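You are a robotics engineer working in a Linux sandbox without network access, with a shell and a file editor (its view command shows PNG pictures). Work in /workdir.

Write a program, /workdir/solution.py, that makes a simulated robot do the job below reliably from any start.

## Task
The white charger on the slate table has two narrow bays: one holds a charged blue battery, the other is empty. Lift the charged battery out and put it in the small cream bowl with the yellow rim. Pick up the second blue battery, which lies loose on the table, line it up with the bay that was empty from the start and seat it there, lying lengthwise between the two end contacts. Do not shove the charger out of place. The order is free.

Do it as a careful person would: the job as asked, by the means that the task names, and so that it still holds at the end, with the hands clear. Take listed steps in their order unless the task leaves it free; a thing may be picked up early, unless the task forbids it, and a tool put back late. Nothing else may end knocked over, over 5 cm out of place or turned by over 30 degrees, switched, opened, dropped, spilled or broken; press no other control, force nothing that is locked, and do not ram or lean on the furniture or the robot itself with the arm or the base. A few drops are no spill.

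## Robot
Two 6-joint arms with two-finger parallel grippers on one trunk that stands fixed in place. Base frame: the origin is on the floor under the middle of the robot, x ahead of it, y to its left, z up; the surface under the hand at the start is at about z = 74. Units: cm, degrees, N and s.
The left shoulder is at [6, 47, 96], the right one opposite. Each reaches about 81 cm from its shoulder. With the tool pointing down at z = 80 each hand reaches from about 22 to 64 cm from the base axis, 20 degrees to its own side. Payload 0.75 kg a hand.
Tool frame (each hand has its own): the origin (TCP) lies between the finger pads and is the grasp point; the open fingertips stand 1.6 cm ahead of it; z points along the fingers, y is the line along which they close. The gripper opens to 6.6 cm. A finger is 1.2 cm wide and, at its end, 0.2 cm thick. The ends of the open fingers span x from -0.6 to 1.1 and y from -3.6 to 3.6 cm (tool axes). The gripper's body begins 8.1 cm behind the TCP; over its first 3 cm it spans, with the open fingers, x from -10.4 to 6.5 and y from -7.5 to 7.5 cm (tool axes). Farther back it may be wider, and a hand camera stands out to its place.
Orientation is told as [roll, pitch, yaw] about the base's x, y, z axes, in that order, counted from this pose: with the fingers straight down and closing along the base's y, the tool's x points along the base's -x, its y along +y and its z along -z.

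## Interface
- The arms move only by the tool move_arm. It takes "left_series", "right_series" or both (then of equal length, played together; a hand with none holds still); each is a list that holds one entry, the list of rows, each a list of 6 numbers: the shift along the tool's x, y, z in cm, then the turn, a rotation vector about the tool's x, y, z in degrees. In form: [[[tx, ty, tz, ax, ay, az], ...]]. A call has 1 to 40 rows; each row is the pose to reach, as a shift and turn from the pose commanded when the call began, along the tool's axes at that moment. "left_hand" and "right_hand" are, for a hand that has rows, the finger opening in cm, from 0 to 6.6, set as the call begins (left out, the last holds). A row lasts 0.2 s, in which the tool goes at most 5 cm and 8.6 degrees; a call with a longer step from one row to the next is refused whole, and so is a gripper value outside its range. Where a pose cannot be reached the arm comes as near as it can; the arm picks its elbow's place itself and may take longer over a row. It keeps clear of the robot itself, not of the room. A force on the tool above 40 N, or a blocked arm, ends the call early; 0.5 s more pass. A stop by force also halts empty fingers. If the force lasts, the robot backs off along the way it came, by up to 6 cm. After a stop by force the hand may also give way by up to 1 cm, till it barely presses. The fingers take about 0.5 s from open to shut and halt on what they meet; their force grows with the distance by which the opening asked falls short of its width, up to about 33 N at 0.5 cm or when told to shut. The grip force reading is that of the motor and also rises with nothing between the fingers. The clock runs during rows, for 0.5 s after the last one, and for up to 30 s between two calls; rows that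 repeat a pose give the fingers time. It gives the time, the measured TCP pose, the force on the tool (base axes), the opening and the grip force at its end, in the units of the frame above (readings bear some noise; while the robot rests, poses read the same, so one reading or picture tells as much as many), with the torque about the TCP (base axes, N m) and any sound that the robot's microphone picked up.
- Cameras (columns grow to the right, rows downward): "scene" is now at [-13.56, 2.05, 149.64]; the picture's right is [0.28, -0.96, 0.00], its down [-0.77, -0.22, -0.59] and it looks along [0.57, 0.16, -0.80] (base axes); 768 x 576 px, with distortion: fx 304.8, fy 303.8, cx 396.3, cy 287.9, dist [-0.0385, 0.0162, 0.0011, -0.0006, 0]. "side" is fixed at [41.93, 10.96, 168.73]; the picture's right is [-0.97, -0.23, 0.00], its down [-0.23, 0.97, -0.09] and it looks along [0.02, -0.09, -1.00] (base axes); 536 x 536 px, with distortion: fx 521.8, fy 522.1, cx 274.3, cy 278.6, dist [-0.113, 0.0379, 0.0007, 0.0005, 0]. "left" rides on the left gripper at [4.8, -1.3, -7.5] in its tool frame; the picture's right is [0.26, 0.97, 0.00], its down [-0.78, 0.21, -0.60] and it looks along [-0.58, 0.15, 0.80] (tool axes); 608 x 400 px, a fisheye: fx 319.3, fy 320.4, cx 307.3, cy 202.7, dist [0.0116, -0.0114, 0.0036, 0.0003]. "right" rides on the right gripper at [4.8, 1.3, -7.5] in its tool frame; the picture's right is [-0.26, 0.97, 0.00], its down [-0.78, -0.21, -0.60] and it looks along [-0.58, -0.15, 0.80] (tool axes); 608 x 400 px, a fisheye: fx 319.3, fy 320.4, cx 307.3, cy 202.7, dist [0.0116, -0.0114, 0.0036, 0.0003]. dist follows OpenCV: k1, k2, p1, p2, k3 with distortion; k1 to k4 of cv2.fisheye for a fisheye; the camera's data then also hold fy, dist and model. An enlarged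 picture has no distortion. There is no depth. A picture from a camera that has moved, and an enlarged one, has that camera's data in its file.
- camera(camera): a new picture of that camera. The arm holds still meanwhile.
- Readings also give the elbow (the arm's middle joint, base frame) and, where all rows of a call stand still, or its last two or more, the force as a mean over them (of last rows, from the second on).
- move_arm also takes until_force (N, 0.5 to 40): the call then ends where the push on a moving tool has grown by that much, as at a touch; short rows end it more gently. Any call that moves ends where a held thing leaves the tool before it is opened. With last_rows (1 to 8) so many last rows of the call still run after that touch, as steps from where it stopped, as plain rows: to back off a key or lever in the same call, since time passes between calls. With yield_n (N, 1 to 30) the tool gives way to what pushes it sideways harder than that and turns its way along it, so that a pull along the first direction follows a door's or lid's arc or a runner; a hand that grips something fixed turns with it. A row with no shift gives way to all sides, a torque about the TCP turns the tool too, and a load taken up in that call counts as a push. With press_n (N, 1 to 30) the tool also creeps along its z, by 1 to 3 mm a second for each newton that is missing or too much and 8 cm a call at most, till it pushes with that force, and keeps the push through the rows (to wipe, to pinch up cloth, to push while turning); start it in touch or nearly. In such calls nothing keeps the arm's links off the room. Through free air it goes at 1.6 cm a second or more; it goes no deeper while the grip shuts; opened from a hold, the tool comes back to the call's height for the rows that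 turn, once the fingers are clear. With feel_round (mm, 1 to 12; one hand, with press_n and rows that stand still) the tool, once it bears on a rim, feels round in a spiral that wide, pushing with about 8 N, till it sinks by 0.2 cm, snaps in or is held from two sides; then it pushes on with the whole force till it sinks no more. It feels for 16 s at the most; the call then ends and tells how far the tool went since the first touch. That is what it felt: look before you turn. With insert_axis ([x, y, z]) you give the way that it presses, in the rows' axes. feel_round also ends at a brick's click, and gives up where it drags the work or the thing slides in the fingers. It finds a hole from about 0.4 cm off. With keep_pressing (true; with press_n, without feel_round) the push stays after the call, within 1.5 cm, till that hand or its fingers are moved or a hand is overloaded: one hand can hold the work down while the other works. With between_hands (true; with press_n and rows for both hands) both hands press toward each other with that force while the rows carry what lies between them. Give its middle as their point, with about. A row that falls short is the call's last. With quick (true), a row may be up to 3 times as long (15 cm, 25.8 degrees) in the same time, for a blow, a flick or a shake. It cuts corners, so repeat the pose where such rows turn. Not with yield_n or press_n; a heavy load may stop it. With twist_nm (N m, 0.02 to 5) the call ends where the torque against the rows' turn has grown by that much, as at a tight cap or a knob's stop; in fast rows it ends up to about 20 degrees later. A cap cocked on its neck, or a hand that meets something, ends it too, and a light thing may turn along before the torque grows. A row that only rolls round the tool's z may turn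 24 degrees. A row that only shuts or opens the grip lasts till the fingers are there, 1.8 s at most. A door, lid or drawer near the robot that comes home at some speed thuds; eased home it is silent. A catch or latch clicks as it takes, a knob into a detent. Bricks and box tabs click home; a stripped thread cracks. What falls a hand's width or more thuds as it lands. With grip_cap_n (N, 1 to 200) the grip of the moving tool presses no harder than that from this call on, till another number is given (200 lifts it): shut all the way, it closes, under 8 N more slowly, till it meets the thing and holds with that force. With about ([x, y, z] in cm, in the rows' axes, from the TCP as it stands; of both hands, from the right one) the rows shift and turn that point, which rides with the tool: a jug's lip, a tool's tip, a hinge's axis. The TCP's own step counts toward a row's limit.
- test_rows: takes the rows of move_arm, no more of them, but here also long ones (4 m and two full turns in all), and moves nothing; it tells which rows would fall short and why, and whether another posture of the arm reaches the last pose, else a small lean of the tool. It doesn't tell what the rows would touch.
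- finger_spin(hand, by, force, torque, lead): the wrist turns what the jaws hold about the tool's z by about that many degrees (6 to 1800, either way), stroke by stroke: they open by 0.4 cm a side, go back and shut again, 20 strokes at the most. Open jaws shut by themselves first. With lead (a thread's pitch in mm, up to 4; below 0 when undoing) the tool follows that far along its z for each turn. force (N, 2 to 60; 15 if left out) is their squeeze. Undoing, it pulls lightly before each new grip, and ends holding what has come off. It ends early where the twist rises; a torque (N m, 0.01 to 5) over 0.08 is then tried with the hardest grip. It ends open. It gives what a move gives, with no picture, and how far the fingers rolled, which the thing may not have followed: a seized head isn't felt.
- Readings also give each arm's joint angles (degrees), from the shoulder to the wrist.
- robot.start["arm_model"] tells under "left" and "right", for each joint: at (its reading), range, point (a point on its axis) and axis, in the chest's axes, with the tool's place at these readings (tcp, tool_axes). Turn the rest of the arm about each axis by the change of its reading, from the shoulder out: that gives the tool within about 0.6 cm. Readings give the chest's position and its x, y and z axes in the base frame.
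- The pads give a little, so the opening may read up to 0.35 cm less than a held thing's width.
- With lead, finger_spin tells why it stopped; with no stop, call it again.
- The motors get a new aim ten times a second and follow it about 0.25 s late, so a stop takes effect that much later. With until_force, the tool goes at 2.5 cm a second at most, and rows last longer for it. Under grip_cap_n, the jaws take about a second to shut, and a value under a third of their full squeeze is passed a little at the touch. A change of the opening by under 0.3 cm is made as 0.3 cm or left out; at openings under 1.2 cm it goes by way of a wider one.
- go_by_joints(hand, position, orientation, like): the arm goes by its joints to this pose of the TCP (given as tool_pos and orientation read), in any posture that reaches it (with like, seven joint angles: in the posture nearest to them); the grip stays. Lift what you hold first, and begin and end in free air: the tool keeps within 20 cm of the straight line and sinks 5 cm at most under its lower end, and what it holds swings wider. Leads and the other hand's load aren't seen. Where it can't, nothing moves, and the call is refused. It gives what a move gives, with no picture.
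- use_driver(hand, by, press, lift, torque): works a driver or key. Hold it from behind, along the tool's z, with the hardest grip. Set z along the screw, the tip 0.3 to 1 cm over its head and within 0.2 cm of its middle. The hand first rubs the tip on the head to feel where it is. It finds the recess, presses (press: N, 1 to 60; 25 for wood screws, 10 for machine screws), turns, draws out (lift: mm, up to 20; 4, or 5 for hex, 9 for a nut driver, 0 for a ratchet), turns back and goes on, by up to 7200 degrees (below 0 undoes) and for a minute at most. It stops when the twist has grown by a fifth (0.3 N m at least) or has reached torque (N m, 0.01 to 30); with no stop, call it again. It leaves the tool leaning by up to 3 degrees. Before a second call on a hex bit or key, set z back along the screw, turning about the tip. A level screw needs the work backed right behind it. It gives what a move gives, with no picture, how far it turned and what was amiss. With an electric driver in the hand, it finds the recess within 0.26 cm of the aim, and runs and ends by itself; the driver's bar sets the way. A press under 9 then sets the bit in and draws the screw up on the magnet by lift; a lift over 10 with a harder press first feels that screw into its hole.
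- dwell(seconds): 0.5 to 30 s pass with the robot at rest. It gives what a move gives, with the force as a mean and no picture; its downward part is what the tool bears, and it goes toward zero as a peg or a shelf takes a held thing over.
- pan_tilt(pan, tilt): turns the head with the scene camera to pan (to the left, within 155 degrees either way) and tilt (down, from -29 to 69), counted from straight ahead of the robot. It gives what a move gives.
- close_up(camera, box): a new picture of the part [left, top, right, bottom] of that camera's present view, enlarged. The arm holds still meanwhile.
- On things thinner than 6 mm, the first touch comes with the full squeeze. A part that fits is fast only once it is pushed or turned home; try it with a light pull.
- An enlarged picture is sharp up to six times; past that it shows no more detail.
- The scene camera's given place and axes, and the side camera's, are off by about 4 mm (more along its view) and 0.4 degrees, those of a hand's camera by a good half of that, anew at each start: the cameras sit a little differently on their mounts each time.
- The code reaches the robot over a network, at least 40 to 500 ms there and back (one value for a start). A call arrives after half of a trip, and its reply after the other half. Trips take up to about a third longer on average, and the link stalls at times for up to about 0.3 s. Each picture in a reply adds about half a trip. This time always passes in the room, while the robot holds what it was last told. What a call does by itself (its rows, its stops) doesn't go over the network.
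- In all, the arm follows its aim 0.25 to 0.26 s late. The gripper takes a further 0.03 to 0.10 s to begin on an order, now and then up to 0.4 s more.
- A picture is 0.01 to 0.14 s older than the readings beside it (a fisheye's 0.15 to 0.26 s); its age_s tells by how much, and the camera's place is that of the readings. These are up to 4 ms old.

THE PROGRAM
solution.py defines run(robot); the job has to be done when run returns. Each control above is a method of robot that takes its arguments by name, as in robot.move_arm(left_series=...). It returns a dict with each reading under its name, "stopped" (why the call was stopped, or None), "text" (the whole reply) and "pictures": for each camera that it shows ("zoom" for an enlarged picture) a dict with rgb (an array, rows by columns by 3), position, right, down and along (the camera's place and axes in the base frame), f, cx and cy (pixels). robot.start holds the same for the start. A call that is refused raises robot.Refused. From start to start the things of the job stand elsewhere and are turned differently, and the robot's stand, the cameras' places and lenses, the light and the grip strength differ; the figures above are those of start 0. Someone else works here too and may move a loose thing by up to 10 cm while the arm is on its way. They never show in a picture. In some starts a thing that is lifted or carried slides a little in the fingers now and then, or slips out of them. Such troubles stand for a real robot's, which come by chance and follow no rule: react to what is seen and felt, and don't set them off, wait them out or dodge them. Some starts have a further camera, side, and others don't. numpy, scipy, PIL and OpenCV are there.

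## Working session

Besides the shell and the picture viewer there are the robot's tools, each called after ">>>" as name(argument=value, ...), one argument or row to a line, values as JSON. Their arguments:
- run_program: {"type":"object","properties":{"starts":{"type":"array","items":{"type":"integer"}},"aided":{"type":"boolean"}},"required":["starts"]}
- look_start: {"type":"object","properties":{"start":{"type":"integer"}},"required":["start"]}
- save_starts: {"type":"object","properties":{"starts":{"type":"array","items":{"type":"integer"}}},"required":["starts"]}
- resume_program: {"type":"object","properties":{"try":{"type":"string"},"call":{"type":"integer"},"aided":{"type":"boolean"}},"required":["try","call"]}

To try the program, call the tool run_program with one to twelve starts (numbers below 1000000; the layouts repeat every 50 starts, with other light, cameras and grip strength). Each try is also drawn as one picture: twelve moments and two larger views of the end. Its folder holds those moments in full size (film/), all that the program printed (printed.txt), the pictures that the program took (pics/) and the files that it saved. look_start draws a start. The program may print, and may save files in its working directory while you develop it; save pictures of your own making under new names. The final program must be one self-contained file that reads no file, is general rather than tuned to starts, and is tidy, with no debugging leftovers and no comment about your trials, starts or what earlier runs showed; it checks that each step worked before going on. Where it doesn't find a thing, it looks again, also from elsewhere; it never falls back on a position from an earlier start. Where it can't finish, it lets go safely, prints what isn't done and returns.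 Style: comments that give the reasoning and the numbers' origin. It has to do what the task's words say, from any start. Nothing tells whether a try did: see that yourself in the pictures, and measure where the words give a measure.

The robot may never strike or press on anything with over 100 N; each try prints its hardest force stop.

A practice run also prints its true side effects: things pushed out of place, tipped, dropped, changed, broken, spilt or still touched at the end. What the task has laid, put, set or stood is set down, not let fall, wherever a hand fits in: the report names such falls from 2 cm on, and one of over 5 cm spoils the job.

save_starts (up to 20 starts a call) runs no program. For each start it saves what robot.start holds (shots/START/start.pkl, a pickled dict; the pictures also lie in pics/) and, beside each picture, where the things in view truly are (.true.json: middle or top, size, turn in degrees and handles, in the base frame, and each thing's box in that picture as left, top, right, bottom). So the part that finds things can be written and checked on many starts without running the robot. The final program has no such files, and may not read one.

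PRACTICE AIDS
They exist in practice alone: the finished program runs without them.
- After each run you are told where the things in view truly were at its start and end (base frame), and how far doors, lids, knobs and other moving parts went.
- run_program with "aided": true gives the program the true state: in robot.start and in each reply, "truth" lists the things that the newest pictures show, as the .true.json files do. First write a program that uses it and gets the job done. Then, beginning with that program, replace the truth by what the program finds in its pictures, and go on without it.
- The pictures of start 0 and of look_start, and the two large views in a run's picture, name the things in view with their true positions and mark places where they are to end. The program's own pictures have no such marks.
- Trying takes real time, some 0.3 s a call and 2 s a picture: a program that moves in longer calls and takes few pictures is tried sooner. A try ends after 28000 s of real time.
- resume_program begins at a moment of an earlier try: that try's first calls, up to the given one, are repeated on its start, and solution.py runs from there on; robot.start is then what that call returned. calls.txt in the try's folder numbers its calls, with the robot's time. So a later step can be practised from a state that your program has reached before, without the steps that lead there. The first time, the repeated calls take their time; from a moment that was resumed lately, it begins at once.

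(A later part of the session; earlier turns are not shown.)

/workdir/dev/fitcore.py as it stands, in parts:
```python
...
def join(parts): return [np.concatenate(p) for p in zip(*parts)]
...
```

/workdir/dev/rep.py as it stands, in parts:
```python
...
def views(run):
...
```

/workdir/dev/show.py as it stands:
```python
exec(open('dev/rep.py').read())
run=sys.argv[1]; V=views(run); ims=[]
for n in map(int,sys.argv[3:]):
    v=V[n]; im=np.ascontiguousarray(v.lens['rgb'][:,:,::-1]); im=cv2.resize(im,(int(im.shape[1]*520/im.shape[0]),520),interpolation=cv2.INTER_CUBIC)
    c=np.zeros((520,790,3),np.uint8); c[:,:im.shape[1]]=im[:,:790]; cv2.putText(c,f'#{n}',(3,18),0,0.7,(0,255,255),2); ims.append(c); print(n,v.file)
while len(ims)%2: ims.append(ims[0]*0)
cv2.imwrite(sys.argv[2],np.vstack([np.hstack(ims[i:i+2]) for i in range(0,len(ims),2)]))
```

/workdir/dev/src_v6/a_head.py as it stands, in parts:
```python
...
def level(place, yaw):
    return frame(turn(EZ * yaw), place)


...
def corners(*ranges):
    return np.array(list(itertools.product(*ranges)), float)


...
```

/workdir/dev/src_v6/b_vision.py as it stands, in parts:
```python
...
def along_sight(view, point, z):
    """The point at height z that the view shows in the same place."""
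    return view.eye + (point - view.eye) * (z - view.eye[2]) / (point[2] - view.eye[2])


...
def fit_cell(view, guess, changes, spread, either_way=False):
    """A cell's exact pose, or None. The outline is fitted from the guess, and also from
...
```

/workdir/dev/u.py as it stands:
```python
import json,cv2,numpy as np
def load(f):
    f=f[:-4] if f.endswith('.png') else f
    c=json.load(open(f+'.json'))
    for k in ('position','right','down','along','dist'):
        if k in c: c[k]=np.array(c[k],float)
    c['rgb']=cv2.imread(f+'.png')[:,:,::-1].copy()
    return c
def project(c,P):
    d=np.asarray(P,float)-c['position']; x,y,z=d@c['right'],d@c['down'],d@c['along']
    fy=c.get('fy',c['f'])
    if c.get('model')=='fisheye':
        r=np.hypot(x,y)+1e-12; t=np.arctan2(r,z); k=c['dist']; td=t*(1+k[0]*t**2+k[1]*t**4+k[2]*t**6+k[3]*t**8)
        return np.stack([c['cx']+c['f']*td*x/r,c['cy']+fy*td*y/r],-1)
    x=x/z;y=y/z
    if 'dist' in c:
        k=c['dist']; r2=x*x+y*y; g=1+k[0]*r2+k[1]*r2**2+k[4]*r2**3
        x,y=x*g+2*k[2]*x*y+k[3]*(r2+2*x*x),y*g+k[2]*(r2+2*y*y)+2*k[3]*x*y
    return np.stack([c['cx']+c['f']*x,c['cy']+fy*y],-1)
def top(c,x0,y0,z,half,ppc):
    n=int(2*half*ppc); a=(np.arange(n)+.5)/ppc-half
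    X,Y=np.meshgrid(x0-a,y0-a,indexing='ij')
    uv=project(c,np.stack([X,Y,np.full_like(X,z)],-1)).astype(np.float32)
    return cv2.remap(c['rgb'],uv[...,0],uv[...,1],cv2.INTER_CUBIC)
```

```bash
cd /workdir && awk '$1>=176 && $1<=250' runs/021_start101/dev.txt | cut -c1-190 | uniq
```

```text
 177.9   travel right to [ 30.04   0.05  76.59] err [-0.16  0.07 -0.04  0.07  0.11 -0.12] q [ 72  44  80 -22  50  84] 
 177.9       truth [([29.3, 0.3, 76.5], -90.0, 71), ([39.6, -27.8, 74.7], 141.0, 0)] [('bowl', [35.8, 13.7]), ('rger', [44.6, -4.9])]
 177.9     fit#75 cell 74/98 [ 29.84   0.09  76.48] h0.6 t0.0 moved [-0.00  0.01 -0.00  0.00 -0.12  0.75]
 177.9   check_hold held [ 0.06 -0.03  0.06] axis [-0.94 -0.00  0.33] open 1.22 
 181.2   move right err [ 0.01  0.07  0.15  0.01 -0.09  0.06] 
 182.3   set_fingers right 2.23 -> 2.23 F 0.1 
 185.9   inch right SW err [-0.28  0.01 -0.09 -0.13  0.60  0.17] dz -0.09 F [ 1.00  8.30 -8.20] 
 185.9       truth [([29.5, 0.4, 74.7], -90.0, 63), ([39.6, -27.8, 74.7], 141.0, 0)] [('bowl', [35.8, 13.7]), ('rger', [44.6, -4.9])]
 185.9     cells#79 ['[ 29.96   0.07  74.66] h0.0 t0.0 L0.98']
 185.9     fit#79 cell 89/98 [ 30.03   0.14  74.66] h-0.2 t0.2 moved [ 0.06  0.07 -0.01  0.00 -0.16 -0.22]
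 185.9     fit#79 cell 52/98 [ 31.23   0.15  74.77] h179.5 t1.2 moved [-0.03  0.09  0.11 -0.00  1.25 -0.54]
 185.9 CARRY charged
 185.9   plan cost 0.0 left grip axis [-1.00  0.00  0.09] pitch 5 roll 0 
 185.9   plan cost 3.0 left grip axis [-0.98  0.00  0.17] pitch 10 roll 0 
 195.7   travel right to [ 36.00 -36.00 104.00] err [-0.11  0.04 -0.03 -0.01  0.06 -0.14] q [ 21  -9 100   1  85  21] 
 195.7 PICK charged left [-1.00  0.00  0.09] pitch 5 roll 0 at [ 30.03   0.14  74.66] h-0.2 t0.2
 196.7   set_fingers left 2.23 -> 2.23 F 0.0 
 202.8   travel left to [ 29.54   0.14  80.23] err [-0.06  0.02  0.02  0.19  0.14  0.06] q [64 40 76 -2 62 70] 
 202.8       truth [([29.5, 0.4, 74.7], -90.0, 63), ([39.6, -27.8, 74.7], 141.0, 0)] [('bowl', [35.8, 13.7]), ('rger', [44.6, -4.9])]
 202.8     cells#83 ['[29.78 -0.11 74.66] h0.0 t0.0 L1.00']
 202.8     fit#83 cell 93/98 [29.92 -0.03 74.33] h-0.2 t-0.0 moved [ 0.14  0.08 -0.32  0.00  0.00 -0.22]
 202.8     fit#83 cell 58/98 [31.09 -0.06 74.56] h179.4 t-1.1 moved [ 0.01  0.05 -0.10 -0.00 -1.14 -0.64]
 202.8       truth [([29.5, 0.4, 74.7], -90.0, 63), ([39.6, -27.8, 74.7], 141.0, 0)] [('bowl', [35.8, 13.7]), ('rger', [44.6, -4.9])]
 202.8     bowl#84 [ 35.50  13.75  74.00] h0.0 t0.0
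 206.9   move left err [ 0.11 -0.00 -0.00  0.08  0.02  0.21] 
 206.9       truth [([29.5, 0.4, 74.7], -90.0, 63), ([39.6, -27.8, 74.7], 141.0, 0)] [('bowl', [35.8, 13.7]), ('rger', [44.6, -4.9])]
 206.9     fit#86 cell 80/98 [ 30.22   0.07  73.96] h0.2 t4.9 moved [ 0.30  0.10 -0.38 -0.02 -4.95  0.38]
 209.3   move left err [ 0.00 -0.21 -0.01 -0.09  0.12  0.02] 
 209.3       truth [([29.5, 0.4, 74.7], -90.0, 63), ([39.6, -27.8, 74.7], 141.0, 0)] [('bowl', [35.8, 13.7]), ('rger', [44.6, -4.9])]
 209.3     fit#88 cell 64/89 [ 30.63   0.19  73.44] h-1.1 t9.6 moved [ 0.41  0.12 -0.52  0.12 -4.62 -1.26]
 212.0   inch left W err [-0.05 -0.09  0.00  0.78  3.70 -0.12] dz 2.28 F [-3.20  5.40 -0.60] 
 213.4   inch left W err [-0.03  0.02  0.00  0.96  3.68 -0.17] dz 2.23 F [  5.40 -14.50  -2.40] 
 216.1   inch left S err [-0.03  0.07  0.00  1.04  3.46 -0.16] dz 0.93 F [-7.20 15.40 14.10] 
 216.1       truth [([29.5, 0.4, 74.7], -90.0, 63), ([39.6, -27.8, 74.7], 141.0, 0)] [('bowl', [35.8, 13.7]), ('rger', [44.6, -4.9])]
 216.1     fit#92 cell 54/98 [ 30.82   0.28  73.40] h-3.3 t9.7 moved [ 0.19  0.10 -0.04  0.35 -0.12 -2.08]
 218.6   inch left SW err [-0.11 -0.26  0.23  1.25  2.93 -0.13] dz 0.23 F [-0.90 -4.50 12.30] 
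 220.2   inch left W err [-0.09 -0.04  0.00  2.03  2.85 -0.15] dz 1.00 F [-2.10  4.30 -0.30] 
 222.1   inch left S err [-0.04 -0.05  0.00  2.05  2.62 -0.14] dz 0.96 F [-6.10 13.10 13.30] 
 222.1       truth [([29.5, 0.4, 74.7], -90.0, 63), ([39.6, -27.8, 74.7], 141.0, 0)] [('bowl', [35.8, 13.7]), ('rger', [44.6, -4.9])]
 222.1     fit#96 cell 53/98 [ 30.90   0.29  73.32] h-3.4 t10.4 moved [ 0.08  0.01 -0.08 -0.02 -0.72 -0.12]
 224.4   inch left S err [-0.14 -0.03  0.00  2.26  3.32  0.04] dz 1.05 F [-4.20  9.70 14.70] 
 224.4       truth [([29.5, 0.4, 74.7], -90.0, 63), ([39.6, -27.8, 74.7], 141.0, 0)] [('bowl', [35.8, 13.7]), ('rger', [44.6, -4.9])]
 224.4     fit#98 cell 56/98 [ 30.91   0.30  73.32] h-3.4 t10.5 moved [ 0.01  0.00 -0.00 -0.01 -0.15  0.00]
 226.7   inch left S err [-0.15 -0.05  0.00  2.30  3.40 -0.02] dz 1.05 F [-4.40  9.60 16.00] 
 226.7       truth [([29.5, 0.4, 74.7], -90.0, 63), ([39.6, -27.8, 74.7], 141.0, 0)] [('bowl', [35.8, 13.7]), ('rger', [44.6, -4.9])]
 226.7     fit#100 cell 59/98 [ 30.91   0.30  73.32] h-3.4 t10.6 moved [ 0.00 -0.00  0.00  0.00 -0.10 -0.03]
 228.2   set_fingers left 0 -> 1.26 F 33.1 
 230.9   inch left SW err [-0.11  0.09 -0.25  0.33  0.14  0.04] dz -0.25 F [ 3.40 -8.60 -9.50] 
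 230.9       truth [([29.3, 0.2, 76.7], -91.0, 65), ([39.6, -27.8, 74.7], 141.0, 0)] [('bowl', [35.8, 13.7]), ('rger', [44.6, -4.9])]
 230.9     fit#103 cell 80/98 [30.06 -0.10 76.09] h-3.8 t3.9 moved [-0.68  0.08  0.83  0.47  6.57 -0.44]
 230.9   check_hold held [ 0.80  0.06 -0.39] axis [-0.99 -0.01  0.15] open 1.26 
 230.9 PUT_IN_BOWL charged left
 235.8   travel left to [ 36.81  13.74  82.04] err [-0.13 -0.04 -0.01  0.04  0.31 -0.02] q [49 26 98 -7 54 79] 
 235.8       truth [([35.3, 13.8, 82.8], -76.0, 65), ([39.6, -27.8, 74.7], 141.0, 0)] [('bowl', [35.8, 13.7]), ('rger', [44.6, -4.9])]
 235.8     fit#105 cell 81/98 [ 35.69  13.34  82.62] h20.5 t-3.2 moved [-0.18 -0.12  0.31 -1.00  2.76  0.48]
 235.8     fit#105 cell 81/98 [ 35.69  13.34  82.63] h20.5 t-3.3 moved [-0.19 -0.12  0.32  1.06 -2.77  0.46]
 235.8   check_hold held [ 0.96  0.02 -0.73] axis [-0.98  0.00  0.20] open 1.26 
 235.8     bowl#105 [ 36.00  13.25  74.00] h0.0 t0.0
 240.2   travel left to [ 37.02  13.60  74.79] err [ 0.02 -0.05  0.11 -0.04  0.14 -0.10] q [ 50  35 100 -13  43  85] 
 241.3   set_fingers left 2.23 -> 2.27 F 0.0 
 245.4   inch left SW err [-0.11  0.09 -0.13  0.04 -0.11 -0.09] dz -0.13 F [ 6.00 -7.20 -8.60] 
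 245.4       truth [([35.7, 13.6, 75.2], -70.0, 64), ([39.6, -27.8, 74.7], 141.0, 0)] [('bowl', [35.8, 13.7]), ('rger', [44.6, -4.9])]
 245.4     cells#109 ['[ 37.09  13.56  75.43] h-156.0 t0.0 L0.94', '[ 42.94  14.51  75.43] h8.0 t0.0 L0.69']
 245.4     fit#109 cell 50/98 [ 37.16  13.55  75.26] h-160.2 t0.8 moved [ 0.07 -0.01 -0.17 -0.34  0.75 -4.18]
 245.4     fit#109 cell 50/98 [ 37.16  13.55  75.26] h-160.2 t0.6 moved [ 0.07 -0.01 -0.17 -0.21  0.60  0.77]
 245.4     fit#109 cell 81/93 [ 36.04  13.16  75.11] h19.8 t-1.2 moved [ 0.18  0.02 -0.31 -0.39  1.13  0.76]
 245.4 CARRY loose
 245.4   plan cost 2.2 right grip axis [-0.94  0.00  0.34] pitch 20 roll -10 
 245.4   plan cost 3.4 right grip axis [ 1.00 -0.00  0.00] pitch 0 roll 0 
```

```bash
cd /workdir && awk '$1>=50 && $1<=140' runs/021_start110/dev.txt | cut -c1-190 | uniq | grep -v "fit#3[0-9] charger"
```

```text
  50.8   inch right W err [ 0.04  0.05  0.00  0.69 -0.16 -0.00] dz 1.73 F [11.90 12.50 -2.00] 
  53.0   inch right S err [ 0.02  0.06  0.00  0.58 -0.02 -0.25] dz 0.28 F [-13.70 -14.20   5.70] 
  53.0       truth [([51.3, -7.1, 76.7], -90.0, 9), ([38.1, -32.6, 74.7], 46.0, 0)] [('bowl', [38.9, 15.7]), ('rger', [49.7, -5.0])]
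  53.0     fit#25 charger 53/53 [50.07 -5.18 76.04] h0.5 t0.0 moved [-0.02 -0.06  0.04  0.01 -0.04  0.03]
  53.0     fit#25 cell 66/84 [51.75 -7.23 76.62] h1.2 t0.1 moved [ 0.01  0.00  0.00  0.00 -0.01 -0.02]
  54.8   inch right S err [ 0.01  0.07  0.00  0.61  0.03 -0.20] dz 0.27 F [-15.00 -14.30   6.20] 
  54.8       truth [([51.3, -7.1, 76.7], -90.0, 9), ([38.1, -32.6, 74.7], 46.0, 0)] [('bowl', [38.9, 15.7]), ('rger', [49.7, -5.0])]
  54.8     fit#27 charger 53/53 [50.07 -5.17 76.03] h0.5 t-0.0 moved [-0.02 -0.05  0.03  0.02  0.03  0.03]
  54.8     fit#27 cell 56/84 [51.74 -7.24 76.62] h0.8 t0.1 moved [-0.01 -0.01 -0.00  0.00 -0.00 -0.39]
  56.2   set_fingers right 0 -> 1.27 F 33.3 
  58.5   inch right SW err [-0.10  0.03  0.11  0.32  0.06 -0.03] dz 0.11 F [17.00 16.70 -6.60] 
  58.5       truth [([51.2, -6.9, 79.0], -90.0, 6), ([38.1, -32.6, 74.7], 46.0, 0)] [('bowl', [38.9, 15.7]), ('rger', [49.7, -4.9])]
  58.5     fit#30 cell 64/98 [51.76 -7.04 78.85] h0.9 t0.4 moved [ 0.04 -0.01 -0.05  0.01 -0.30 -0.04]
  58.5   check_hold held [ 0.28 -0.01  0.07] axis [-0.94 -0.00  0.34] open 1.27 
  58.5 LAY_DOWN charged right
  58.5       truth [([51.2, -6.9, 79.0], -90.0, 6), ([38.1, -32.6, 74.7], 46.0, 0)] [('bowl', [38.9, 15.7]), ('rger', [49.7, -4.9])]
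  58.5     bowl#31 [ 39.00  15.75  74.00] h0.0 t0.0
  63.5   travel right to [40.24 -7.12 79.02] err [-0.03  0.06  0.02  0.03  0.09  0.20] q [ 56  36  88 -21  43  67] 
  65.7 STOPPED stopped in row 6 (right hand): the held thing left the tool; the commanded pose is now the measured one
  65.7 LET_GO charged right
  66.7   set_fingers right 2.23 -> 2.19 F 0.1 
  66.7 TROUBLE Trouble('the right arm was stopped: stopped in row 6 (right hand): the held thing left the tool; the commanded pose is now the measured one')
  66.7 SURVEY
  73.1   travel right to [ 36.00 -36.00 104.00] err [ 0.01 -0.14  0.52  1.31 -0.87  0.12] q [ 19  -9 100   3  87  16] 
  73.9       truth [([35.1, -3.6, 74.7], 96.0, 141), ([38.1, -32.6, 74.7], 46.0, 0)] [('bowl', [38.9, 15.7])]
  73.9     bowl#38 [ 39.00  15.75  74.00] h0.0 t0.0
  80.5   travel left to [ 51.94   8.66  90.91] err [ 0.02  0.07  0.05  0.05 -0.19 -0.02] q [ 30  40  62  31  65 -71] 
  80.5       truth [([35.1, -3.6, 74.7], 96.0, 141), ([38.1, -32.6, 74.7], 46.0, 0)] [('bowl', [38.9, 15.7]), ('rger', [49.7, -4.9])]
  80.5     fit#40 charger 188/198 [50.14 -5.11 76.01] h0.6 t-0.0 moved [ 0.05 -0.06  0.01 -0.02  0.03 -0.04]
  80.5   correct left by [-0.05  0.06 -0.01  0.02 -0.03  0.04] off [-0.07 -0.06  0.00  0.41 -1.66  1.64] shift [-0.28  0.08 -0.00] 
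  86.5   travel right to [ 52.20 -18.52  90.76] err [ 0.12  0.03  0.11  0.02 -0.25  0.16] q [ 20  31  78  37  63 -87] 
  86.5       truth [([35.1, -3.6, 74.7], 96.0, 141), ([38.1, -32.6, 74.7], 46.0, 0)] [('bowl', [38.9, 15.7]), ('rger', [49.7, -4.9])]
  86.5     fit#42 charger 199/199 [50.09 -5.00 76.05] h0.4 t0.5 moved [-0.00  0.04  0.05  0.12 -0.55 -0.29]
  86.5   correct right by [ 0.00 -0.04 -0.05 -0.12  0.55  0.29] off [ 0.17  0.17 -0.07 -1.88  1.66  2.56] shift [ 0.89  0.39  0.06] 
  86.5     cells#40 []
  86.5     cells#42 []
  86.5     cells#38 ['[35.41 -3.80 74.72] h8.0 t0.0 L0.96', '[ 37.92 -32.62  74.72] h136.0 t0.0 L0.70']
  86.5   survey charger [50.09 -5.05 76.00] h0.7 t0.0 bowl [ 39.00  15.75  74.00] h0.0 t0.0 charged [35.41 -3.80 74.72] h8.0 t0.0 loose [ 37.92 -32.62  74.72] h136.0 t0.0 missing set() (1.2s
  86.5 CARRY charged
  86.5   plan cost 0.9 left grip axis [-0.98  0.00  0.17] pitch 10 roll -10 (1.1s)
  86.5   plan cost 3.0 right grip axis [-0.98  0.00  0.17] pitch 10 roll 0 (1.2s)
  97.7   travel right to [ 36.00 -36.00 104.00] err [ 0.05  0.02 -0.00 -0.03  0.11  0.17] q [ 20  -9 101   2  86  17] 
  97.7 PICK charged left [-0.98  0.00  0.17] pitch 10 roll -10 at [35.41 -3.80 74.72] h8.0 t0.0
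  99.2   set_fingers left 2.23 -> 2.19 F 0.0 
 106.8   travel left to [34.35 -2.98 80.18] err [ 0.11  0.13 -0.03 -0.07  0.01 -0.17] q [62 45 69 -8 56 73] 
 106.8       truth [([30.5, -6.7, 74.7], -63.0, 88), ([38.1, -32.6, 74.7], 46.0, 0)] [('bowl', [38.9, 15.7]), ('rger', [49.7, -4.9])]
 106.8     cells#46 ['[31.33 -6.95 74.72] h40.0 t0.0 L0.75']
 106.8     fit#46 cell 26/30 [31.00 -6.93 74.37] h30.7 t0.9 moved [-0.33  0.03 -0.34  0.61 -0.72 -9.29]
 106.8     fit#46 cell 26/30 [30.99 -6.93 74.39] h30.7 t0.8 moved [-0.15  0.19 -0.32  0.50 -0.60 -9.28]
 106.8     fit#46 cell 26/56 [32.11 -6.26 74.42] h-149.3 t-1.3 moved [-0.03  0.02 -0.30  0.84 -1.00 -9.30]
 106.8       truth [([30.5, -6.7, 74.7], -63.0, 88), ([38.1, -32.6, 74.7], 46.0, 0)] [('bowl', [38.9, 15.7]), ('rger', [49.7, -4.9])]
 106.8     bowl#47 [ 38.50  15.75  74.00] h0.0 t0.0
 106.8 CARRY charged
 106.8   plan cost 1.6 left grip axis [-1.00  0.00  0.09] pitch 5 roll -15 
 106.8   plan cost 3.1 right grip axis [-1.00  0.00  0.09] pitch 5 roll 0 
 106.8 PICK charged left [-1.00  0.00  0.09] pitch 5 roll -15 at [31.00 -6.93 74.37] h30.7 t0.9
 111.3   set_fingers left 2.23 -> 2.19 F 0.0 
 115.0   travel left to [29.78 -5.97 79.80] err [ 0.05 -0.16  0.15 -0.28  0.02  0.23] q [ 68  46  68 -11  54 103] 
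 115.0       truth [([30.5, -6.7, 74.7], -63.0, 88), ([38.1, -32.6, 74.7], 46.0, 0)] [('bowl', [38.9, 15.7]), ('rger', [49.7, -4.9])]
 115.0     cells#50 ['[30.97 -6.71 74.37] h24.0 t0.0 L1.00']
 115.0     fit#50 cell 90/98 [31.28 -6.66 73.71] h27.5 t7.4 moved [ 0.31  0.06 -0.66  3.01 -6.75  3.47]
 115.0     fit#50 cell 62/98 [32.47 -6.04 73.87] h-154.6 t9.7 moved [ 0.31  0.14 -0.51 -3.94  8.85  1.44]
 115.0       truth [([30.5, -6.7, 74.7], -63.0, 88), ([38.1, -32.6, 74.7], 46.0, 0)] [('bowl', [38.9, 15.7]), ('rger', [49.7, -4.9])]
 115.0     bowl#51 None
 119.0   move left err [-0.14 -0.06  0.02 -0.29  0.22  0.17] 
 119.0       truth [([30.5, -6.7, 74.7], -63.0, 88), ([38.1, -32.6, 74.7], 46.0, 0)] [('bowl', [38.9, 15.7]), ('rger', [49.7, -4.9])]
 119.0     fit#53 cell 77/83 [30.85 -6.73 74.45] h27.2 t0.6 moved [-0.43 -0.08  0.74 -3.12  6.07 -0.27]
 121.4   move left err [-0.00 -0.09  0.19 -0.20 -0.04  0.26] 
 121.4       truth [([30.5, -6.7, 74.7], -63.0, 88), ([38.1, -32.6, 74.7], 46.0, 0)] [('bowl', [38.9, 15.7]), ('rger', [49.7, -4.9])]
 121.4     fit#55 cell 78/83 [30.82 -6.72 74.44] h27.4 t0.5 moved [-0.03  0.02 -0.01 -0.02  0.04  0.19]
 124.0   inch left S err [ 0.02 -0.01  0.00  0.02  0.07  0.04] dz 0.37 F [-5.10 12.30  6.30] 
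 124.0       truth [([30.8, -7.2, 74.7], -61.0, 63), ([38.1, -32.6, 74.7], 46.0, 0)] [('bowl', [38.9, 15.7]), ('rger', [49.7, -4.9])]
 124.0     fit#57 cell 23/98 [30.94 -6.61 74.34] h28.7 t2.1 moved [ 0.12  0.11 -0.10  0.73 -1.43  1.34]
 124.0     fit#57 cell 86/98 [31.17 -7.17 74.45] h29.3 t0.3 moved [ 0.12 -0.01  0.00 -0.09  0.14  1.87]
 126.8   inch left SW err [-0.04  0.01  0.08 -1.28 -0.51 -0.06] dz 0.08 F [ 1.90 -5.10 -6.70] 
 128.6   inch left S err [-0.07  0.08  0.00 -1.29 -0.48  0.02] dz 0.40 F [-2.00  7.10  9.70] 
 128.6       truth [([30.8, -7.2, 74.7], -61.0, 63), ([38.1, -32.6, 74.7], 46.0, 0)] [('bowl', [38.9, 15.7]), ('rger', [49.7, -4.9])]
 128.6     fit#60 cell 84/98 [31.28 -7.15 74.29] h29.2 t1.8 moved [ 0.11  0.02 -0.16  0.70 -1.25 -0.09]
 130.4   inch left S err [-0.21  0.10  0.00 -1.87  0.82  0.09] dz 0.55 F [-5.60 12.80 10.80] 
 130.4       truth [([30.8, -7.2, 74.7], -61.0, 63), ([38.1, -32.6, 74.7], 46.0, 0)] [('bowl', [38.9, 15.7]), ('rger', [49.7, -4.9])]
 130.4     fit#62 cell 84/98 [31.27 -7.15 74.29] h29.3 t1.8 moved [-0.01  0.00  0.00  0.03 -0.05  0.11]
 132.3   inch left S err [-0.20  0.09  0.00 -1.69  0.92 -0.10] dz 0.54 F [-5.50 12.70 11.00] 
 132.3       truth [([30.8, -7.2, 74.7], -61.0, 63), ([38.1, -32.6, 74.7], 46.0, 0)] [('bowl', [38.9, 15.7]), ('rger', [49.7, -4.9])]
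 132.3     fit#64 cell 82/98 [31.26 -7.15 74.31] h29.2 t1.6 moved [-0.02 -0.00  0.02 -0.11  0.20 -0.08]
 133.6   set_fingers left 0 -> 1.27 F 33.2 
 136.1   inch left SW err [-0.05 -0.02  0.10 -0.25  0.15  0.12] dz 0.10 F [  5.30 -14.20  -8.10] 
 136.1       truth [([30.8, -7.2, 77.0], -61.0, 61), ([38.1, -32.6, 74.7], 46.0, 0)] [('bowl', [38.9, 15.7]), ('rger', [49.7, -4.9])]
 136.1     fit#67 cell 85/98 [31.11 -7.26 76.78] h28.9 t0.3 moved [-0.13  0.02  0.21 -0.50  0.91 -0.49]
 136.1   check_hold held [ 0.01  0.01 -0.26] axis [-1.00 -0.01  0.08] open 1.27 
 136.1 PUT_IN_BOWL charged left
```

```bash
cd /workdir && cat dev/rep.py; python3 dev/show.py runs/021_start101 /tmp/a.png 83 86 88 92
```

```text
import sys,pickle,glob,re,time; sys.path.insert(0,'dev')
exec('\n'.join(open(f).read() for f in sorted(glob.glob('src/[a-z]_*.py'))))
import u
np.set_printoptions(precision=2,suppress=True,linewidth=200,floatmode='fixed',sign=' ')
def views(run):
    d=pickle.load(open(run+'/dev.pkl','rb')); files=[f for f in sorted(glob.glob(run+'/pics/*.png')) if '/000_' not in f]
    out={}
    uniq={}
    for n,pose,solids in d['views']: uniq[n]=(n,pose,solids)
    assert len(uniq)==len(files),(len(uniq),len(files))
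    for (n,pose,solids),f in zip([uniq[k] for k in sorted(uniq)],files):
        v=View(u.load(f),pose); v.solids=solids; v.file=f; out[n]=v
    return out
def ps(p): return 'None' if p is None else f"{p[:3,3]} h{heading(p[:3,0]):.1f} t{np.degrees(np.arcsin(p[2,0])):.1f}"
def thumb(v,pose,outline,size=400,margin=0.7):
    e=apply(inv(pose),v.eye); pts=apply(pose,outline(e,e)[0]); px=v.pixels(pts); seen=v.sees(pts)
    lo=px.min(0); hi=px.max(0); c=(lo+hi)/2; h=max((hi-lo).max()*margin,20); k=size/2/h
    im=cv2.warpAffine(np.ascontiguousarray(v.lens['rgb'][:,:,::-1]),np.array([[k,0,size/2-k*c[0]],[0,k,size/2-k*c[1]]]),(size,size),flags=cv2.INTER_CUBIC)
    for q,s in zip(px,seen): cv2.circle(im,tuple(int(x) for x in ((q-c)*k+size/2)*16),14,(0,255,0) if s else (0,0,255),-1,cv2.LINE_AA,4)
    return im
83 runs/021_start101/pics/105_left.png
86 runs/021_start101/pics/108_left.png
88 runs/021_start101/pics/111_left.png
92 runs/021_start101/pics/115_left.png
```

View /tmp/a.png

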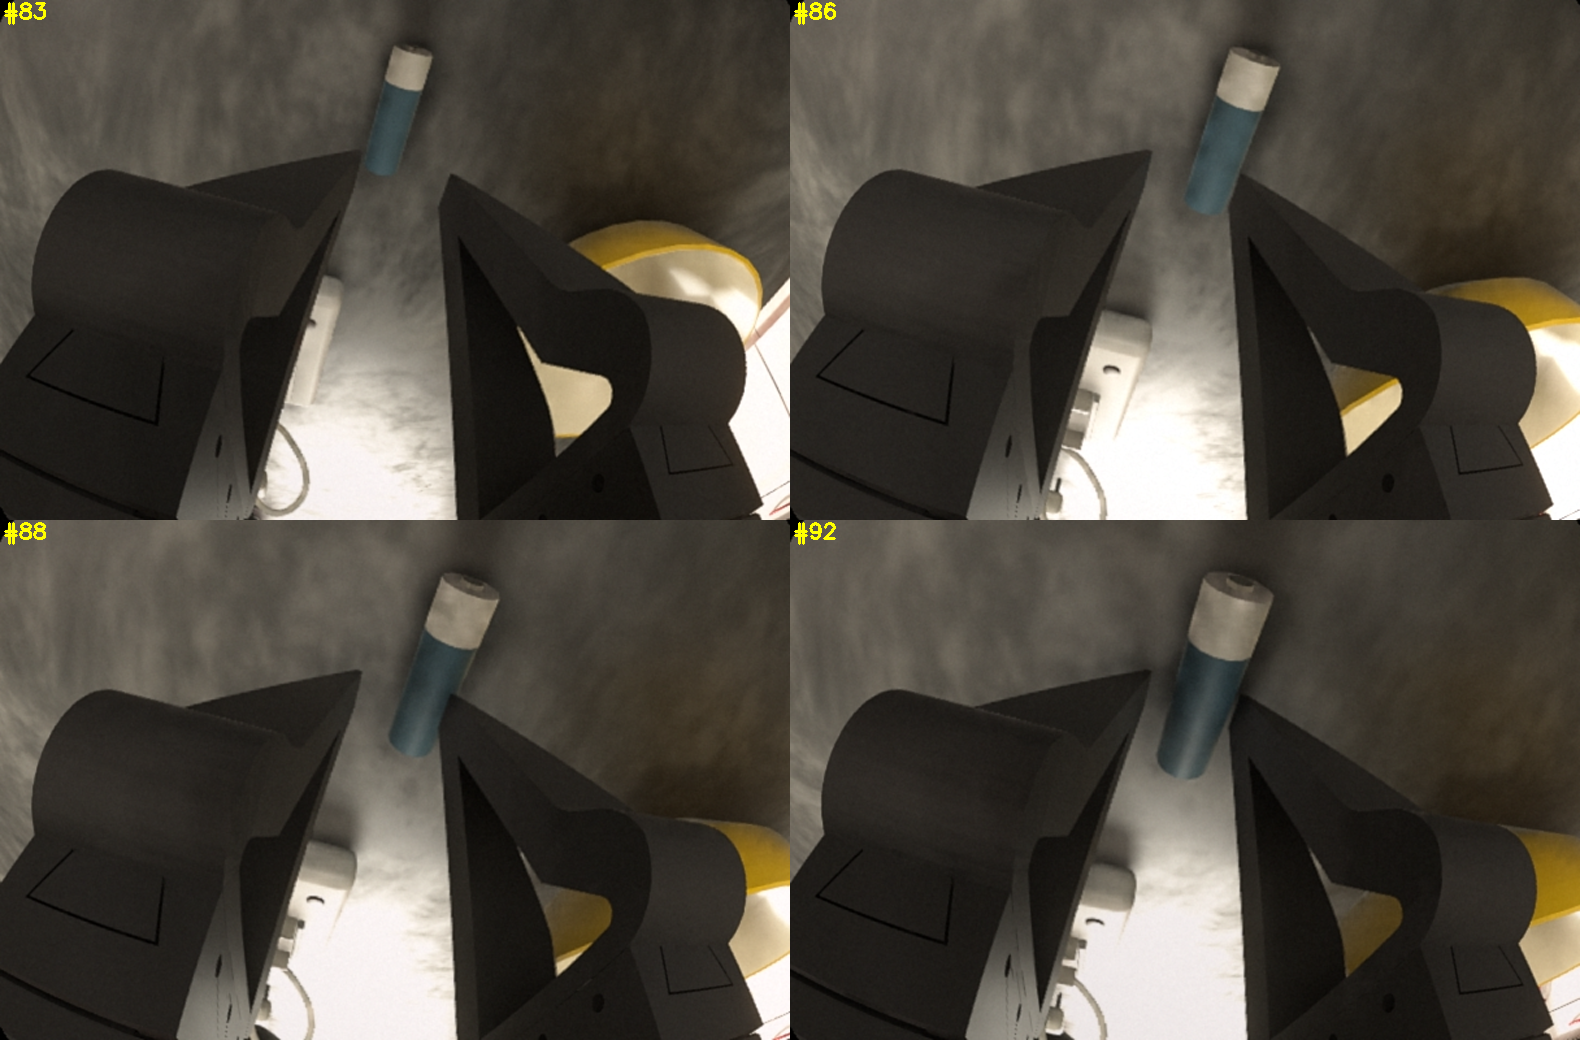

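```bash
cd /workdir && cat > dev/t_tilt.py <<'EOF'
exec(open('dev/rep.py').read())
import ast
changes = corners(np.arange(-1.5, 1.6, 0.25), np.arange(-0.75, 0.8, 0.25), [0],[0], [0], range(-10, 11, 5))
rows=[]
for run in sys.argv[1:]:
    try: V=views(run)
    except Exception as e: print(run,'skip',e); continue
    T=open(run+'/dev.txt').read().splitlines(); segs=[]; cur=None; tr=None
    for l in T:
        if ' PICK ' in l: cur=dict(ns=[],first=None,tr=[])
        elif cur is None: continue
        elif 'truth' in l and '] [' in l: tr=ast.literal_eval(l[l.index('truth')+6:l.index('] [')+1])
        elif (m:=re.search(r'fit#(\d+) cell (\d+)/\d+ \[([^\]]*)\] h(\S+)',l)):
            n=int(m[1])
            if n not in cur['ns']: cur['ns'].append(n); cur['tr'].append(tr)
            if n==cur['ns'][0] and (cur['first'] is None or int(m[2])>cur['first'][0]): cur['first']=(int(m[2]),np.array(m[3].split(),float),float(m[4]))
        elif 'set_fingers' in l and ' 0 -> ' in l:
            if cur['first'] and cur['first'][1][2]<75.6: segs.append(cur)
            cur=None
    for s in segs:
        res=[]
        for tilt,h in ((6,.5),(0.1,.5),(0.1,.2)):
            v0=V[s['ns'][0]]; g=level(along_sight(v0,s['first'][1],74.715),s['first'][2]); out=[]
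            for n in s['ns'][:4]:
                c=fit_cell(V[n],g,changes,[.5,.5,h,.01,tilt,6]); 
                if c is None: out.append([np.nan]*4); continue
                g=c; out.append([*c[:3,3],np.degrees(np.arcsin(c[2,0]))])
            res.append(np.array(out))
        print(run[5:],s['ns'][0],' | '.join(f"z {r[:,2]-74.715} t{r[-1,3]:5.1f}" for r in res),flush=True)
        rows.append([[np.ptp(r[1:,2]),np.linalg.norm(np.ptp(r[1:3,:2],axis=0)),r[-1,2]-74.715,np.isnan(r[:,0]).sum()] for r in res])
rows=np.array(rows); print(len(rows)); print('mean',np.nanmean(rows,0)); print('max',np.nanmax(abs(rows),0)); print('std',np.nanstd(rows,0))
EOF
time python3 dev/t_tilt.py runs/021* runs/018* runs/016* 2>&1 | cut -c1-200
```

```text
021_start100 39 z [-0.12 -0.10 -0.05 -0.06] t  0.1 | z [-0.10 -0.10 -0.04 -0.06] t  0.0 | z [-0.09 -0.10 -0.05 -0.06] t  0.0
021_start100 67 z [-0.28 -0.17 -0.16 -0.18] t -1.2 | z [-0.20 -0.13 -0.12 -0.13] t -0.1 | z [-0.19 -0.13 -0.12 -0.13] t -0.1
021_start100 89 z [-0.13 -0.11 -0.13 -0.09] t  0.3 | z [-0.12 -0.11 -0.12 -0.07] t  0.0 | z [-0.11 -0.11 -0.12 -0.07] t  0.0
021_start101 83 z [-0.38 -0.76 -1.28 -1.31] t  9.7 | z [-0.38 -0.32 -0.30 -0.30] t  0.0 | z [-0.33 -0.32 -0.30 -0.30] t  0.0
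021_start101 114 z [-0.32 -0.22 -0.25 -0.25] t  0.2 | z [-0.30 -0.22 -0.25 -0.24] t  0.0 | z [-0.28 -0.22 -0.25 -0.24] t  0.0
021_start102 39 z [-0.20 -0.19 -0.16 -0.16] t  0.2 | z [-0.18 -0.17 -0.15 -0.15] t  0.0 | z [-0.16 -0.17 -0.15 -0.15] t  0.0
021_start102 62 z [-0.23 -0.23 -0.22 -0.22] t -0.0 | z [-0.27 -0.24 -0.23 -0.22] t -0.0 | z [-0.25 -0.24 -0.23 -0.22] t -0.0
021_start103 41 z [-0.28 -0.24 -0.17 -0.13] t -0.3 | z [-0.30 -0.16 -0.18 -0.14] t -0.0 | z [-0.28 -0.17 -0.18 -0.14] t -0.0
021_start104 39 z [-0.21 -0.23 -0.27 -0.50] t  2.4 | z [-0.21 -0.23 -0.26 -0.24] t -0.0 | z [-0.19 -0.22 -0.26 -0.24] t -0.0
021_start104 67 z [-0.12 -0.03 -0.02 -0.07] t -0.3 | z [-0.13 -0.04 -0.03 -0.08] t -0.0 | z [-0.12 -0.04 -0.03 -0.07] t -0.0
021_start104 89 z [-0.46 -0.29 -0.29 -0.25] t  0.3 | z [-0.35 -0.27 -0.28 -0.24] t  0.1 | z [-0.29 -0.27 -0.28 -0.24] t  0.0
021_start105 39 z [-1.14 -0.85 -1.18 -0.63] t  3.3 | z [-0.38 -0.33 -0.30 -0.28] t  0.0 | z [-0.35 -0.33 -0.30 -0.28] t  0.0
021_start105 67 z [-0.22 -0.15 -0.11 -0.09] t  0.0 | z [-0.16 -0.13 -0.09 -0.09] t -0.0 | z [-0.15 -0.13 -0.09 -0.09] t -0.0
021_start105 95 z [-0.04 -0.14 -0.12 -0.15] t  0.4 | z [-0.10 -0.14 -0.11 -0.14] t  0.0 | z [-0.08 -0.13 -0.11 -0.14] t  0.0
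021_start106 39 z [-0.17 -0.15 -0.11 -0.13] t  0.2 | z [-0.17 -0.15 -0.11 -0.12] t  0.0 | z [-0.16 -0.15 -0.11 -0.12] t  0.0
021_start106 59 z [-0.27 -0.13 -0.11 -0.14] t -0.6 | z [-0.19 -0.10 -0.09 -0.12] t -0.0 | z [-0.18 -0.10 -0.09 -0.12] t -0.0
021_start106 83 z [-0.01 -0.04 -0.05 -0.07] t  0.3 | z [-0.03 -0.04 -0.05 -0.06] t  0.0 | z [-0.02 -0.04 -0.05 -0.06] t  0.0
021_start107 39 z [-0.19 -0.13 -0.12 -0.16] t -0.1 | z [-0.19 -0.14 -0.12 -0.16] t -0.0 | z [-0.17 -0.14 -0.13 -0.16] t -0.0
021_start107 62 z [-0.06 -0.04 -0.04 -0.05] t  0.5 | z [-0.05 -0.02 -0.03 -0.04] t  0.1 | z [-0.04 -0.03 -0.03 -0.04] t  0.1
021_start108 39 z [-0.01 -0.04 -0.03 -0.06] t  0.0 | z [-0.06 -0.06 -0.04 -0.06] t -0.0 | z [-0.06 -0.06 -0.04 -0.06] t -0.0
021_start108 60 z [-0.38 -0.32 -0.33 -0.33] t  0.4 | z [-0.37 -0.30 -0.32 -0.33] t  0.0 | z [-0.34 -0.31 -0.32 -0.33] t  0.0
021_start109 39 z [-0.16 -0.12 -0.10 -0.10] t -0.2 | z [-0.15 -0.09 -0.10 -0.11] t  0.0 | z [-0.14 -0.09 -0.10 -0.11] t  0.0
021_start109 60 z [-0.02 -0.07 -0.06 -0.06] t  0.5 | z [-0.00 -0.04 -0.05 -0.05] t  0.1 | z [-0.00 -0.04 -0.05 -0.05] t  0.1
021_start110 50 z [-0.42 -0.25 -0.27 -0.27] t  0.3 | z [-0.29 -0.23 -0.26 -0.26] t  0.0 | z [-0.26 -0.23 -0.26 -0.26] t  0.0
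021_start110 78 z [-0.05 -0.04  0.00 -0.03] t  0.6 | z [-0.02 -0.02  0.02 -0.02] t  0.1 | z [-0.02 -0.02  0.01 -0.02] t  0.1
021_start111 39 z [-0.61 -0.99 -0.71  0.00] t  0.6 | z [-0.02  0.05  0.06  0.02] t  0.1 | z [-0.01  0.05  0.06  0.02] t  0.1
021_start111 66 z [-0.19 -0.08 -0.11 -0.11] t  0.2 | z [-0.15 -0.07 -0.10 -0.11] t  0.0 | z [-0.13 -0.07 -0.10 -0.11] t  0.0
018_start0 29 z [-0.13 -0.07 -0.08 -0.07] t  0.7 | z [-0.12 -0.05 -0.07 -0.06] t  0.1 | z [-0.11 -0.05 -0.07 -0.06] t  0.1
018_start0 73 z [-0.11 -0.12 -0.08 -0.11] t  0.3 | z [-0.11 -0.11 -0.07 -0.11] t  0.0 | z [-0.10 -0.11 -0.07 -0.11] t  0.0
018_start0 126 z [-0.20 -0.24 -0.22 -0.24] t -1.2 | z [-0.16 -0.21 -0.19 -0.21] t -0.0 | z [-0.15 -0.20 -0.19 -0.21] t -0.0
018_start14 27 z [-0.27 -0.21 -0.20 -0.32] t -0.9 | z [-0.28 -0.24 -0.23 -0.25] t  0.0 | z [-0.26 -0.24 -0.23 -0.25] t  0.0
018_start14 85 z [-0.27 -0.27 -0.29 -0.30] t -0.9 | z [-0.25 -0.24 -0.26 -0.26] t -0.0 | z [-0.23 -0.24 -0.26 -0.26] t -0.0
018_start18 17 z [-0.23 -0.05 -0.04 -0.09] t -0.9 | z [-0.10 -0.05 -0.04 -0.05] t -0.0 | z [-0.09 -0.05 -0.04 -0.05] t -0.0
018_start18 70 z [-0.20 -0.15 -0.16 -0.21] t  0.1 | z [-0.18 -0.16 -0.17 -0.21] t  0.0 | z [-0.17 -0.16 -0.17 -0.21] t  0.0
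018_start2 17 z [-0.16 -0.16 -0.13 -0.14] t  0.4 | z [-0.16 -0.14 -0.12 -0.13] t  0.1 | z [-0.15 -0.14 -0.12 -0.13] t  0.1
018_start25 18 z [-0.29 -0.21 -0.23 -0.22] t  0.0 | z [-0.28 -0.21 -0.23 -0.22] t  0.0 | z [-0.26 -0.21 -0.23 -0.22] t  0.0
018_start25 67 z [-0.23 -0.18 -0.20 -0.17] t -0.2 | z [-0.25 -0.18 -0.20 -0.18] t -0.0 | z [-0.23 -0.18 -0.20 -0.18] t -0.0
018_start34 18 z [-0.39 -0.28 -0.28 -0.27] t  0.0 | z [-0.39 -0.28 -0.29 -0.27] t  0.0 | z [-0.37 -0.28 -0.29 -0.27] t -0.0
018_start34 70 z [-0.13 -0.14 -0.17 -0.14] t  0.3 | z [-0.13 -0.13 -0.15 -0.13] t  0.0 | z [-0.12 -0.13 -0.15 -0.13] t  0.0
018_start35 18 z [-0.28 -0.15 -0.12 -0.12] t  0.3 | z [-0.24 -0.12 -0.12 -0.12] t  0.0 | z [-0.22 -0.12 -0.12 -0.12] t  0.0
018_start35 66 z [-0.27 -0.29 -0.23 -0.28] t  0.6 | z [-0.24 -0.24 -0.21 -0.28] t  0.1 | z [-0.22 -0.24 -0.21 -0.28] t  0.1
018_start36 18 z [-0.25 -0.22 -0.21 -0.18] t  0.3 | z [-0.24 -0.21 -0.21 -0.17] t  0.0 | z [-0.23 -0.21 -0.21 -0.17] t  0.0
018_start37 17 z [-0.16 -0.14 -0.12 -0.11] t  0.5 | z [-0.12 -0.14 -0.10 -0.10] t  0.1 | z [-0.11 -0.14 -0.11 -0.10] t  0.1
018_start37 67 z [-0.65 -0.30 -0.23 -0.22] t -0.9 | z [-0.60 -0.28 -0.20 -0.20] t -0.0 | z [-0.14 -0.27 -0.21 -0.20] t -0.0
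018_start38 27 z [-0.11 -0.16 -0.11 -0.11] t  0.5 | z [-0.10 -0.12 -0.09 -0.10] t  0.1 | z [-0.09 -0.11 -0.09 -0.10] t  0.1
018_start39 30 z [-0.22 -0.13 -0.13 -0.17] t -1.4 | z [-0.20 -0.09 -0.08 -0.11] t -0.0 | z [-0.18 -0.10 -0.08 -0.11] t -0.0
018_start4 18 z [-0.39 -0.31 -0.31 -0.31] t -0.1 | z [-0.42 -0.32 -0.32 -0.31] t -0.0 | z [-0.39 -0.32 -0.32 -0.31] t -0.1
018_start4 39 z [-0.32 -0.30 -0.27 -0.28] t -0.0 | z [-0.34 -0.31 -0.27 -0.28] t -0.0 | z [-0.32 -0.31 -0.27 -0.28] t -0.0
018_start4 90 z [-0.32 -0.22 -0.23 -0.22] t -0.4 | z [-0.22 -0.20 -0.20 -0.21] t -0.0 | z [-0.20 -0.20 -0.20 -0.21] t -0.0
016_start15 18 z [-0.11 -0.05 -0.08 -0.08] t  0.4 | z [-0.11 -0.04 -0.08 -0.07] t  0.0 | z [-0.10 -0.04 -0.08 -0.07] t  0.0
016_start15 67 z [-0.44 -0.35 -0.33 -0.27] t -0.2 | z [-0.41 -0.32 -0.32 -0.27] t -0.0 | z [-0.36 -0.32 -0.32 -0.27] t -0.0
016_start16 17 z [-0.19 -0.15 -0.09 -0.09] t  0.1 | z [-0.19 -0.15 -0.09 -0.09] t  0.0 | z [-0.18 -0.16 -0.09 -0.09] t -0.0
016_start16 64 z [ 0.15  0.18  0.16  0.18] t -0.0 | z [ 0.16  0.18  0.16  0.18] t  0.0 | z [ 0.15  0.18  0.16  0.18] t  0.0
016_start22 21 z [-0.10 -0.01 -0.02 -0.08] t  0.4 | z [-0.06 -0.01 -0.01 -0.07] t  0.0 | z [-0.06 -0.01 -0.01 -0.08] t  0.0
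016_start22 75 z [-0.05 -0.03  0.01 -0.01] t  0.7 | z [ 0.00  0.02  0.05  0.01] t  0.1 | z [ 0.00  0.02  0.05  0.01] t  0.1
016_start25 17 z [-0.18 -0.15 -0.13 -0.15] t  0.3 | z [-0.17 -0.14 -0.12 -0.13] t  0.0 | z [-0.15 -0.14 -0.12 -0.13] t  0.0
016_start25 37 z [-0.40 -0.32 -0.34 -0.33] t  0.0 | z [-0.41 -0.32 -0.33 -0.34] t -0.0 | z [-0.38 -0.32 -0.33 -0.33] t -0.0
016_start25 81 z [-0.29 -0.27 -0.24 -0.23] t -0.1 | z [-0.30 -0.28 -0.25 -0.24] t -0.0 | z [-0.27 -0.28 -0.25 -0.24] t -0.0
016_start26 18 z [-0.20 -0.15 -0.14 -0.28] t  0.3 | z [-0.25 -0.20 -0.18 -0.25] t -0.0 | z [-0.22 -0.20 -0.17 -0.25] t -0.0
016_start26 70 z [-0.15 -0.62 -0.15 -0.15] t  0.0 | z [-0.17 -0.12 -0.15 -0.15] t -0.0 | z [-0.15 -0.12 -0.15 -0.15] t -0.0
016_start27 30 z [-0.25 -0.24 -0.22 -0.22] t -0.8 | z [-0.25 -0.21 -0.20 -0.19] t -0.0 | z [-0.23 -0.21 -0.20 -0.19] t -0.0
016_start27 74 z [-0.27 -0.22 -0.24 -0.31] t  0.9 | z [-0.27 -0.22 -0.23 -0.25] t  0.0 | z [-0.25 -0.22 -0.23 -0.25] t  0.0
016_start28 17 z [-0.15 -0.14 -0.11 -0.12] t  0.1 | z [-0.14 -0.14 -0.12 -0.12] t  0.0 | z [-0.13 -0.14 -0.12 -0.12] t  0.0
016_start28 90 z [-0.17 -0.06 -0.13 -0.12] t  0.7 | z [-0.12 -0.05 -0.12 -0.11] t  0.1 | z [-0.11 -0.05 -0.11 -0.11] t  0.1
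016_start29 30 z [-0.25 -0.15 -0.15 -0.18] t -0.8 | z [-0.30 -0.18 -0.19 -0.21] t -0.1 | z [-0.27 -0.18 -0.19 -0.20] t -0.1
016_start29 77 z [-0.16 -0.60 -0.57 -0.14] t  0.9 | z [-0.10 -0.04 -0.10 -0.14] t  0.1 | z [-0.09 -0.04 -0.10 -0.14] t  0.1
016_start30 18 z [-0.25 -0.16 -0.16 -0.15] t  0.2 | z [-0.23 -0.16 -0.16 -0.15] t  0.0 | z [-0.19 -0.16 -0.16 -0.15] t  0.0
016_start30 63 z [-0.01 -0.04  0.03 -0.01] t -1.4 | z [ 0.04 -0.01  0.06  0.02] t -0.1 | z [ 0.04 -0.00  0.05  0.02] t -0.1
016_start31 17 z [-0.03 -0.10 -0.06 -0.05] t  0.5 | z [-0.03 -0.09 -0.04 -0.04] t  0.1 | z [-0.03 -0.09 -0.04 -0.04] t  0.1
016_start31 70 z [-0.88 -0.50 -0.38 -0.01] t  0.7 | z [ 0.00  0.04  0.06  0.02] t  0.1 | z [ 0.01  0.04  0.06  0.02] t  0.1
016_start32 18 z [-0.27 -0.22 -0.21 -0.23] t  0.3 | z [-0.24 -0.21 -0.20 -0.22] t  0.0 | z [-0.22 -0.21 -0.20 -0.22] t  0.0
016_start32 68 z [-0.21 -0.15 -0.18 -0.19] t -0.4 | z [-0.23 -0.19 -0.19 -0.20] t -0.0 | z [-0.21 -0.19 -0.19 -0.20] t -0.0
016_start33 17 z [-0.28 -0.28 -0.28 -0.27] t  0.6 | z [-0.28 -0.26 -0.27 -0.25] t  0.1 | z [-0.26 -0.26 -0.27 -0.25] t  0.0
016_start33 69 z [-0.43 -0.42 -0.41 -0.39] t  0.2 | z [-0.41 -0.40 -0.39 -0.39] t  0.0 | z [-0.38 -0.40 -0.39 -0.39] t  0.0
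74
mean [[ 0.09  0.04 -0.19  0.00]
 [ 0.03  0.03 -0.15  0.00]
 [ 0.03  0.03 -0.15  0.00]]
max [[ 0.99  0.42  1.31  0.00]
 [ 0.10  0.07  0.39  0.00]
 [ 0.10  0.07  0.39  0.00]]
std [[ 0.16  0.06  0.18  0.00]
 [ 0.02  0.02  0.10  0.00]
 [ 0.02  0.02  0.10  0.00]]
real	2m40.139s
user	2m38.580s
sys	0m1.028s
```

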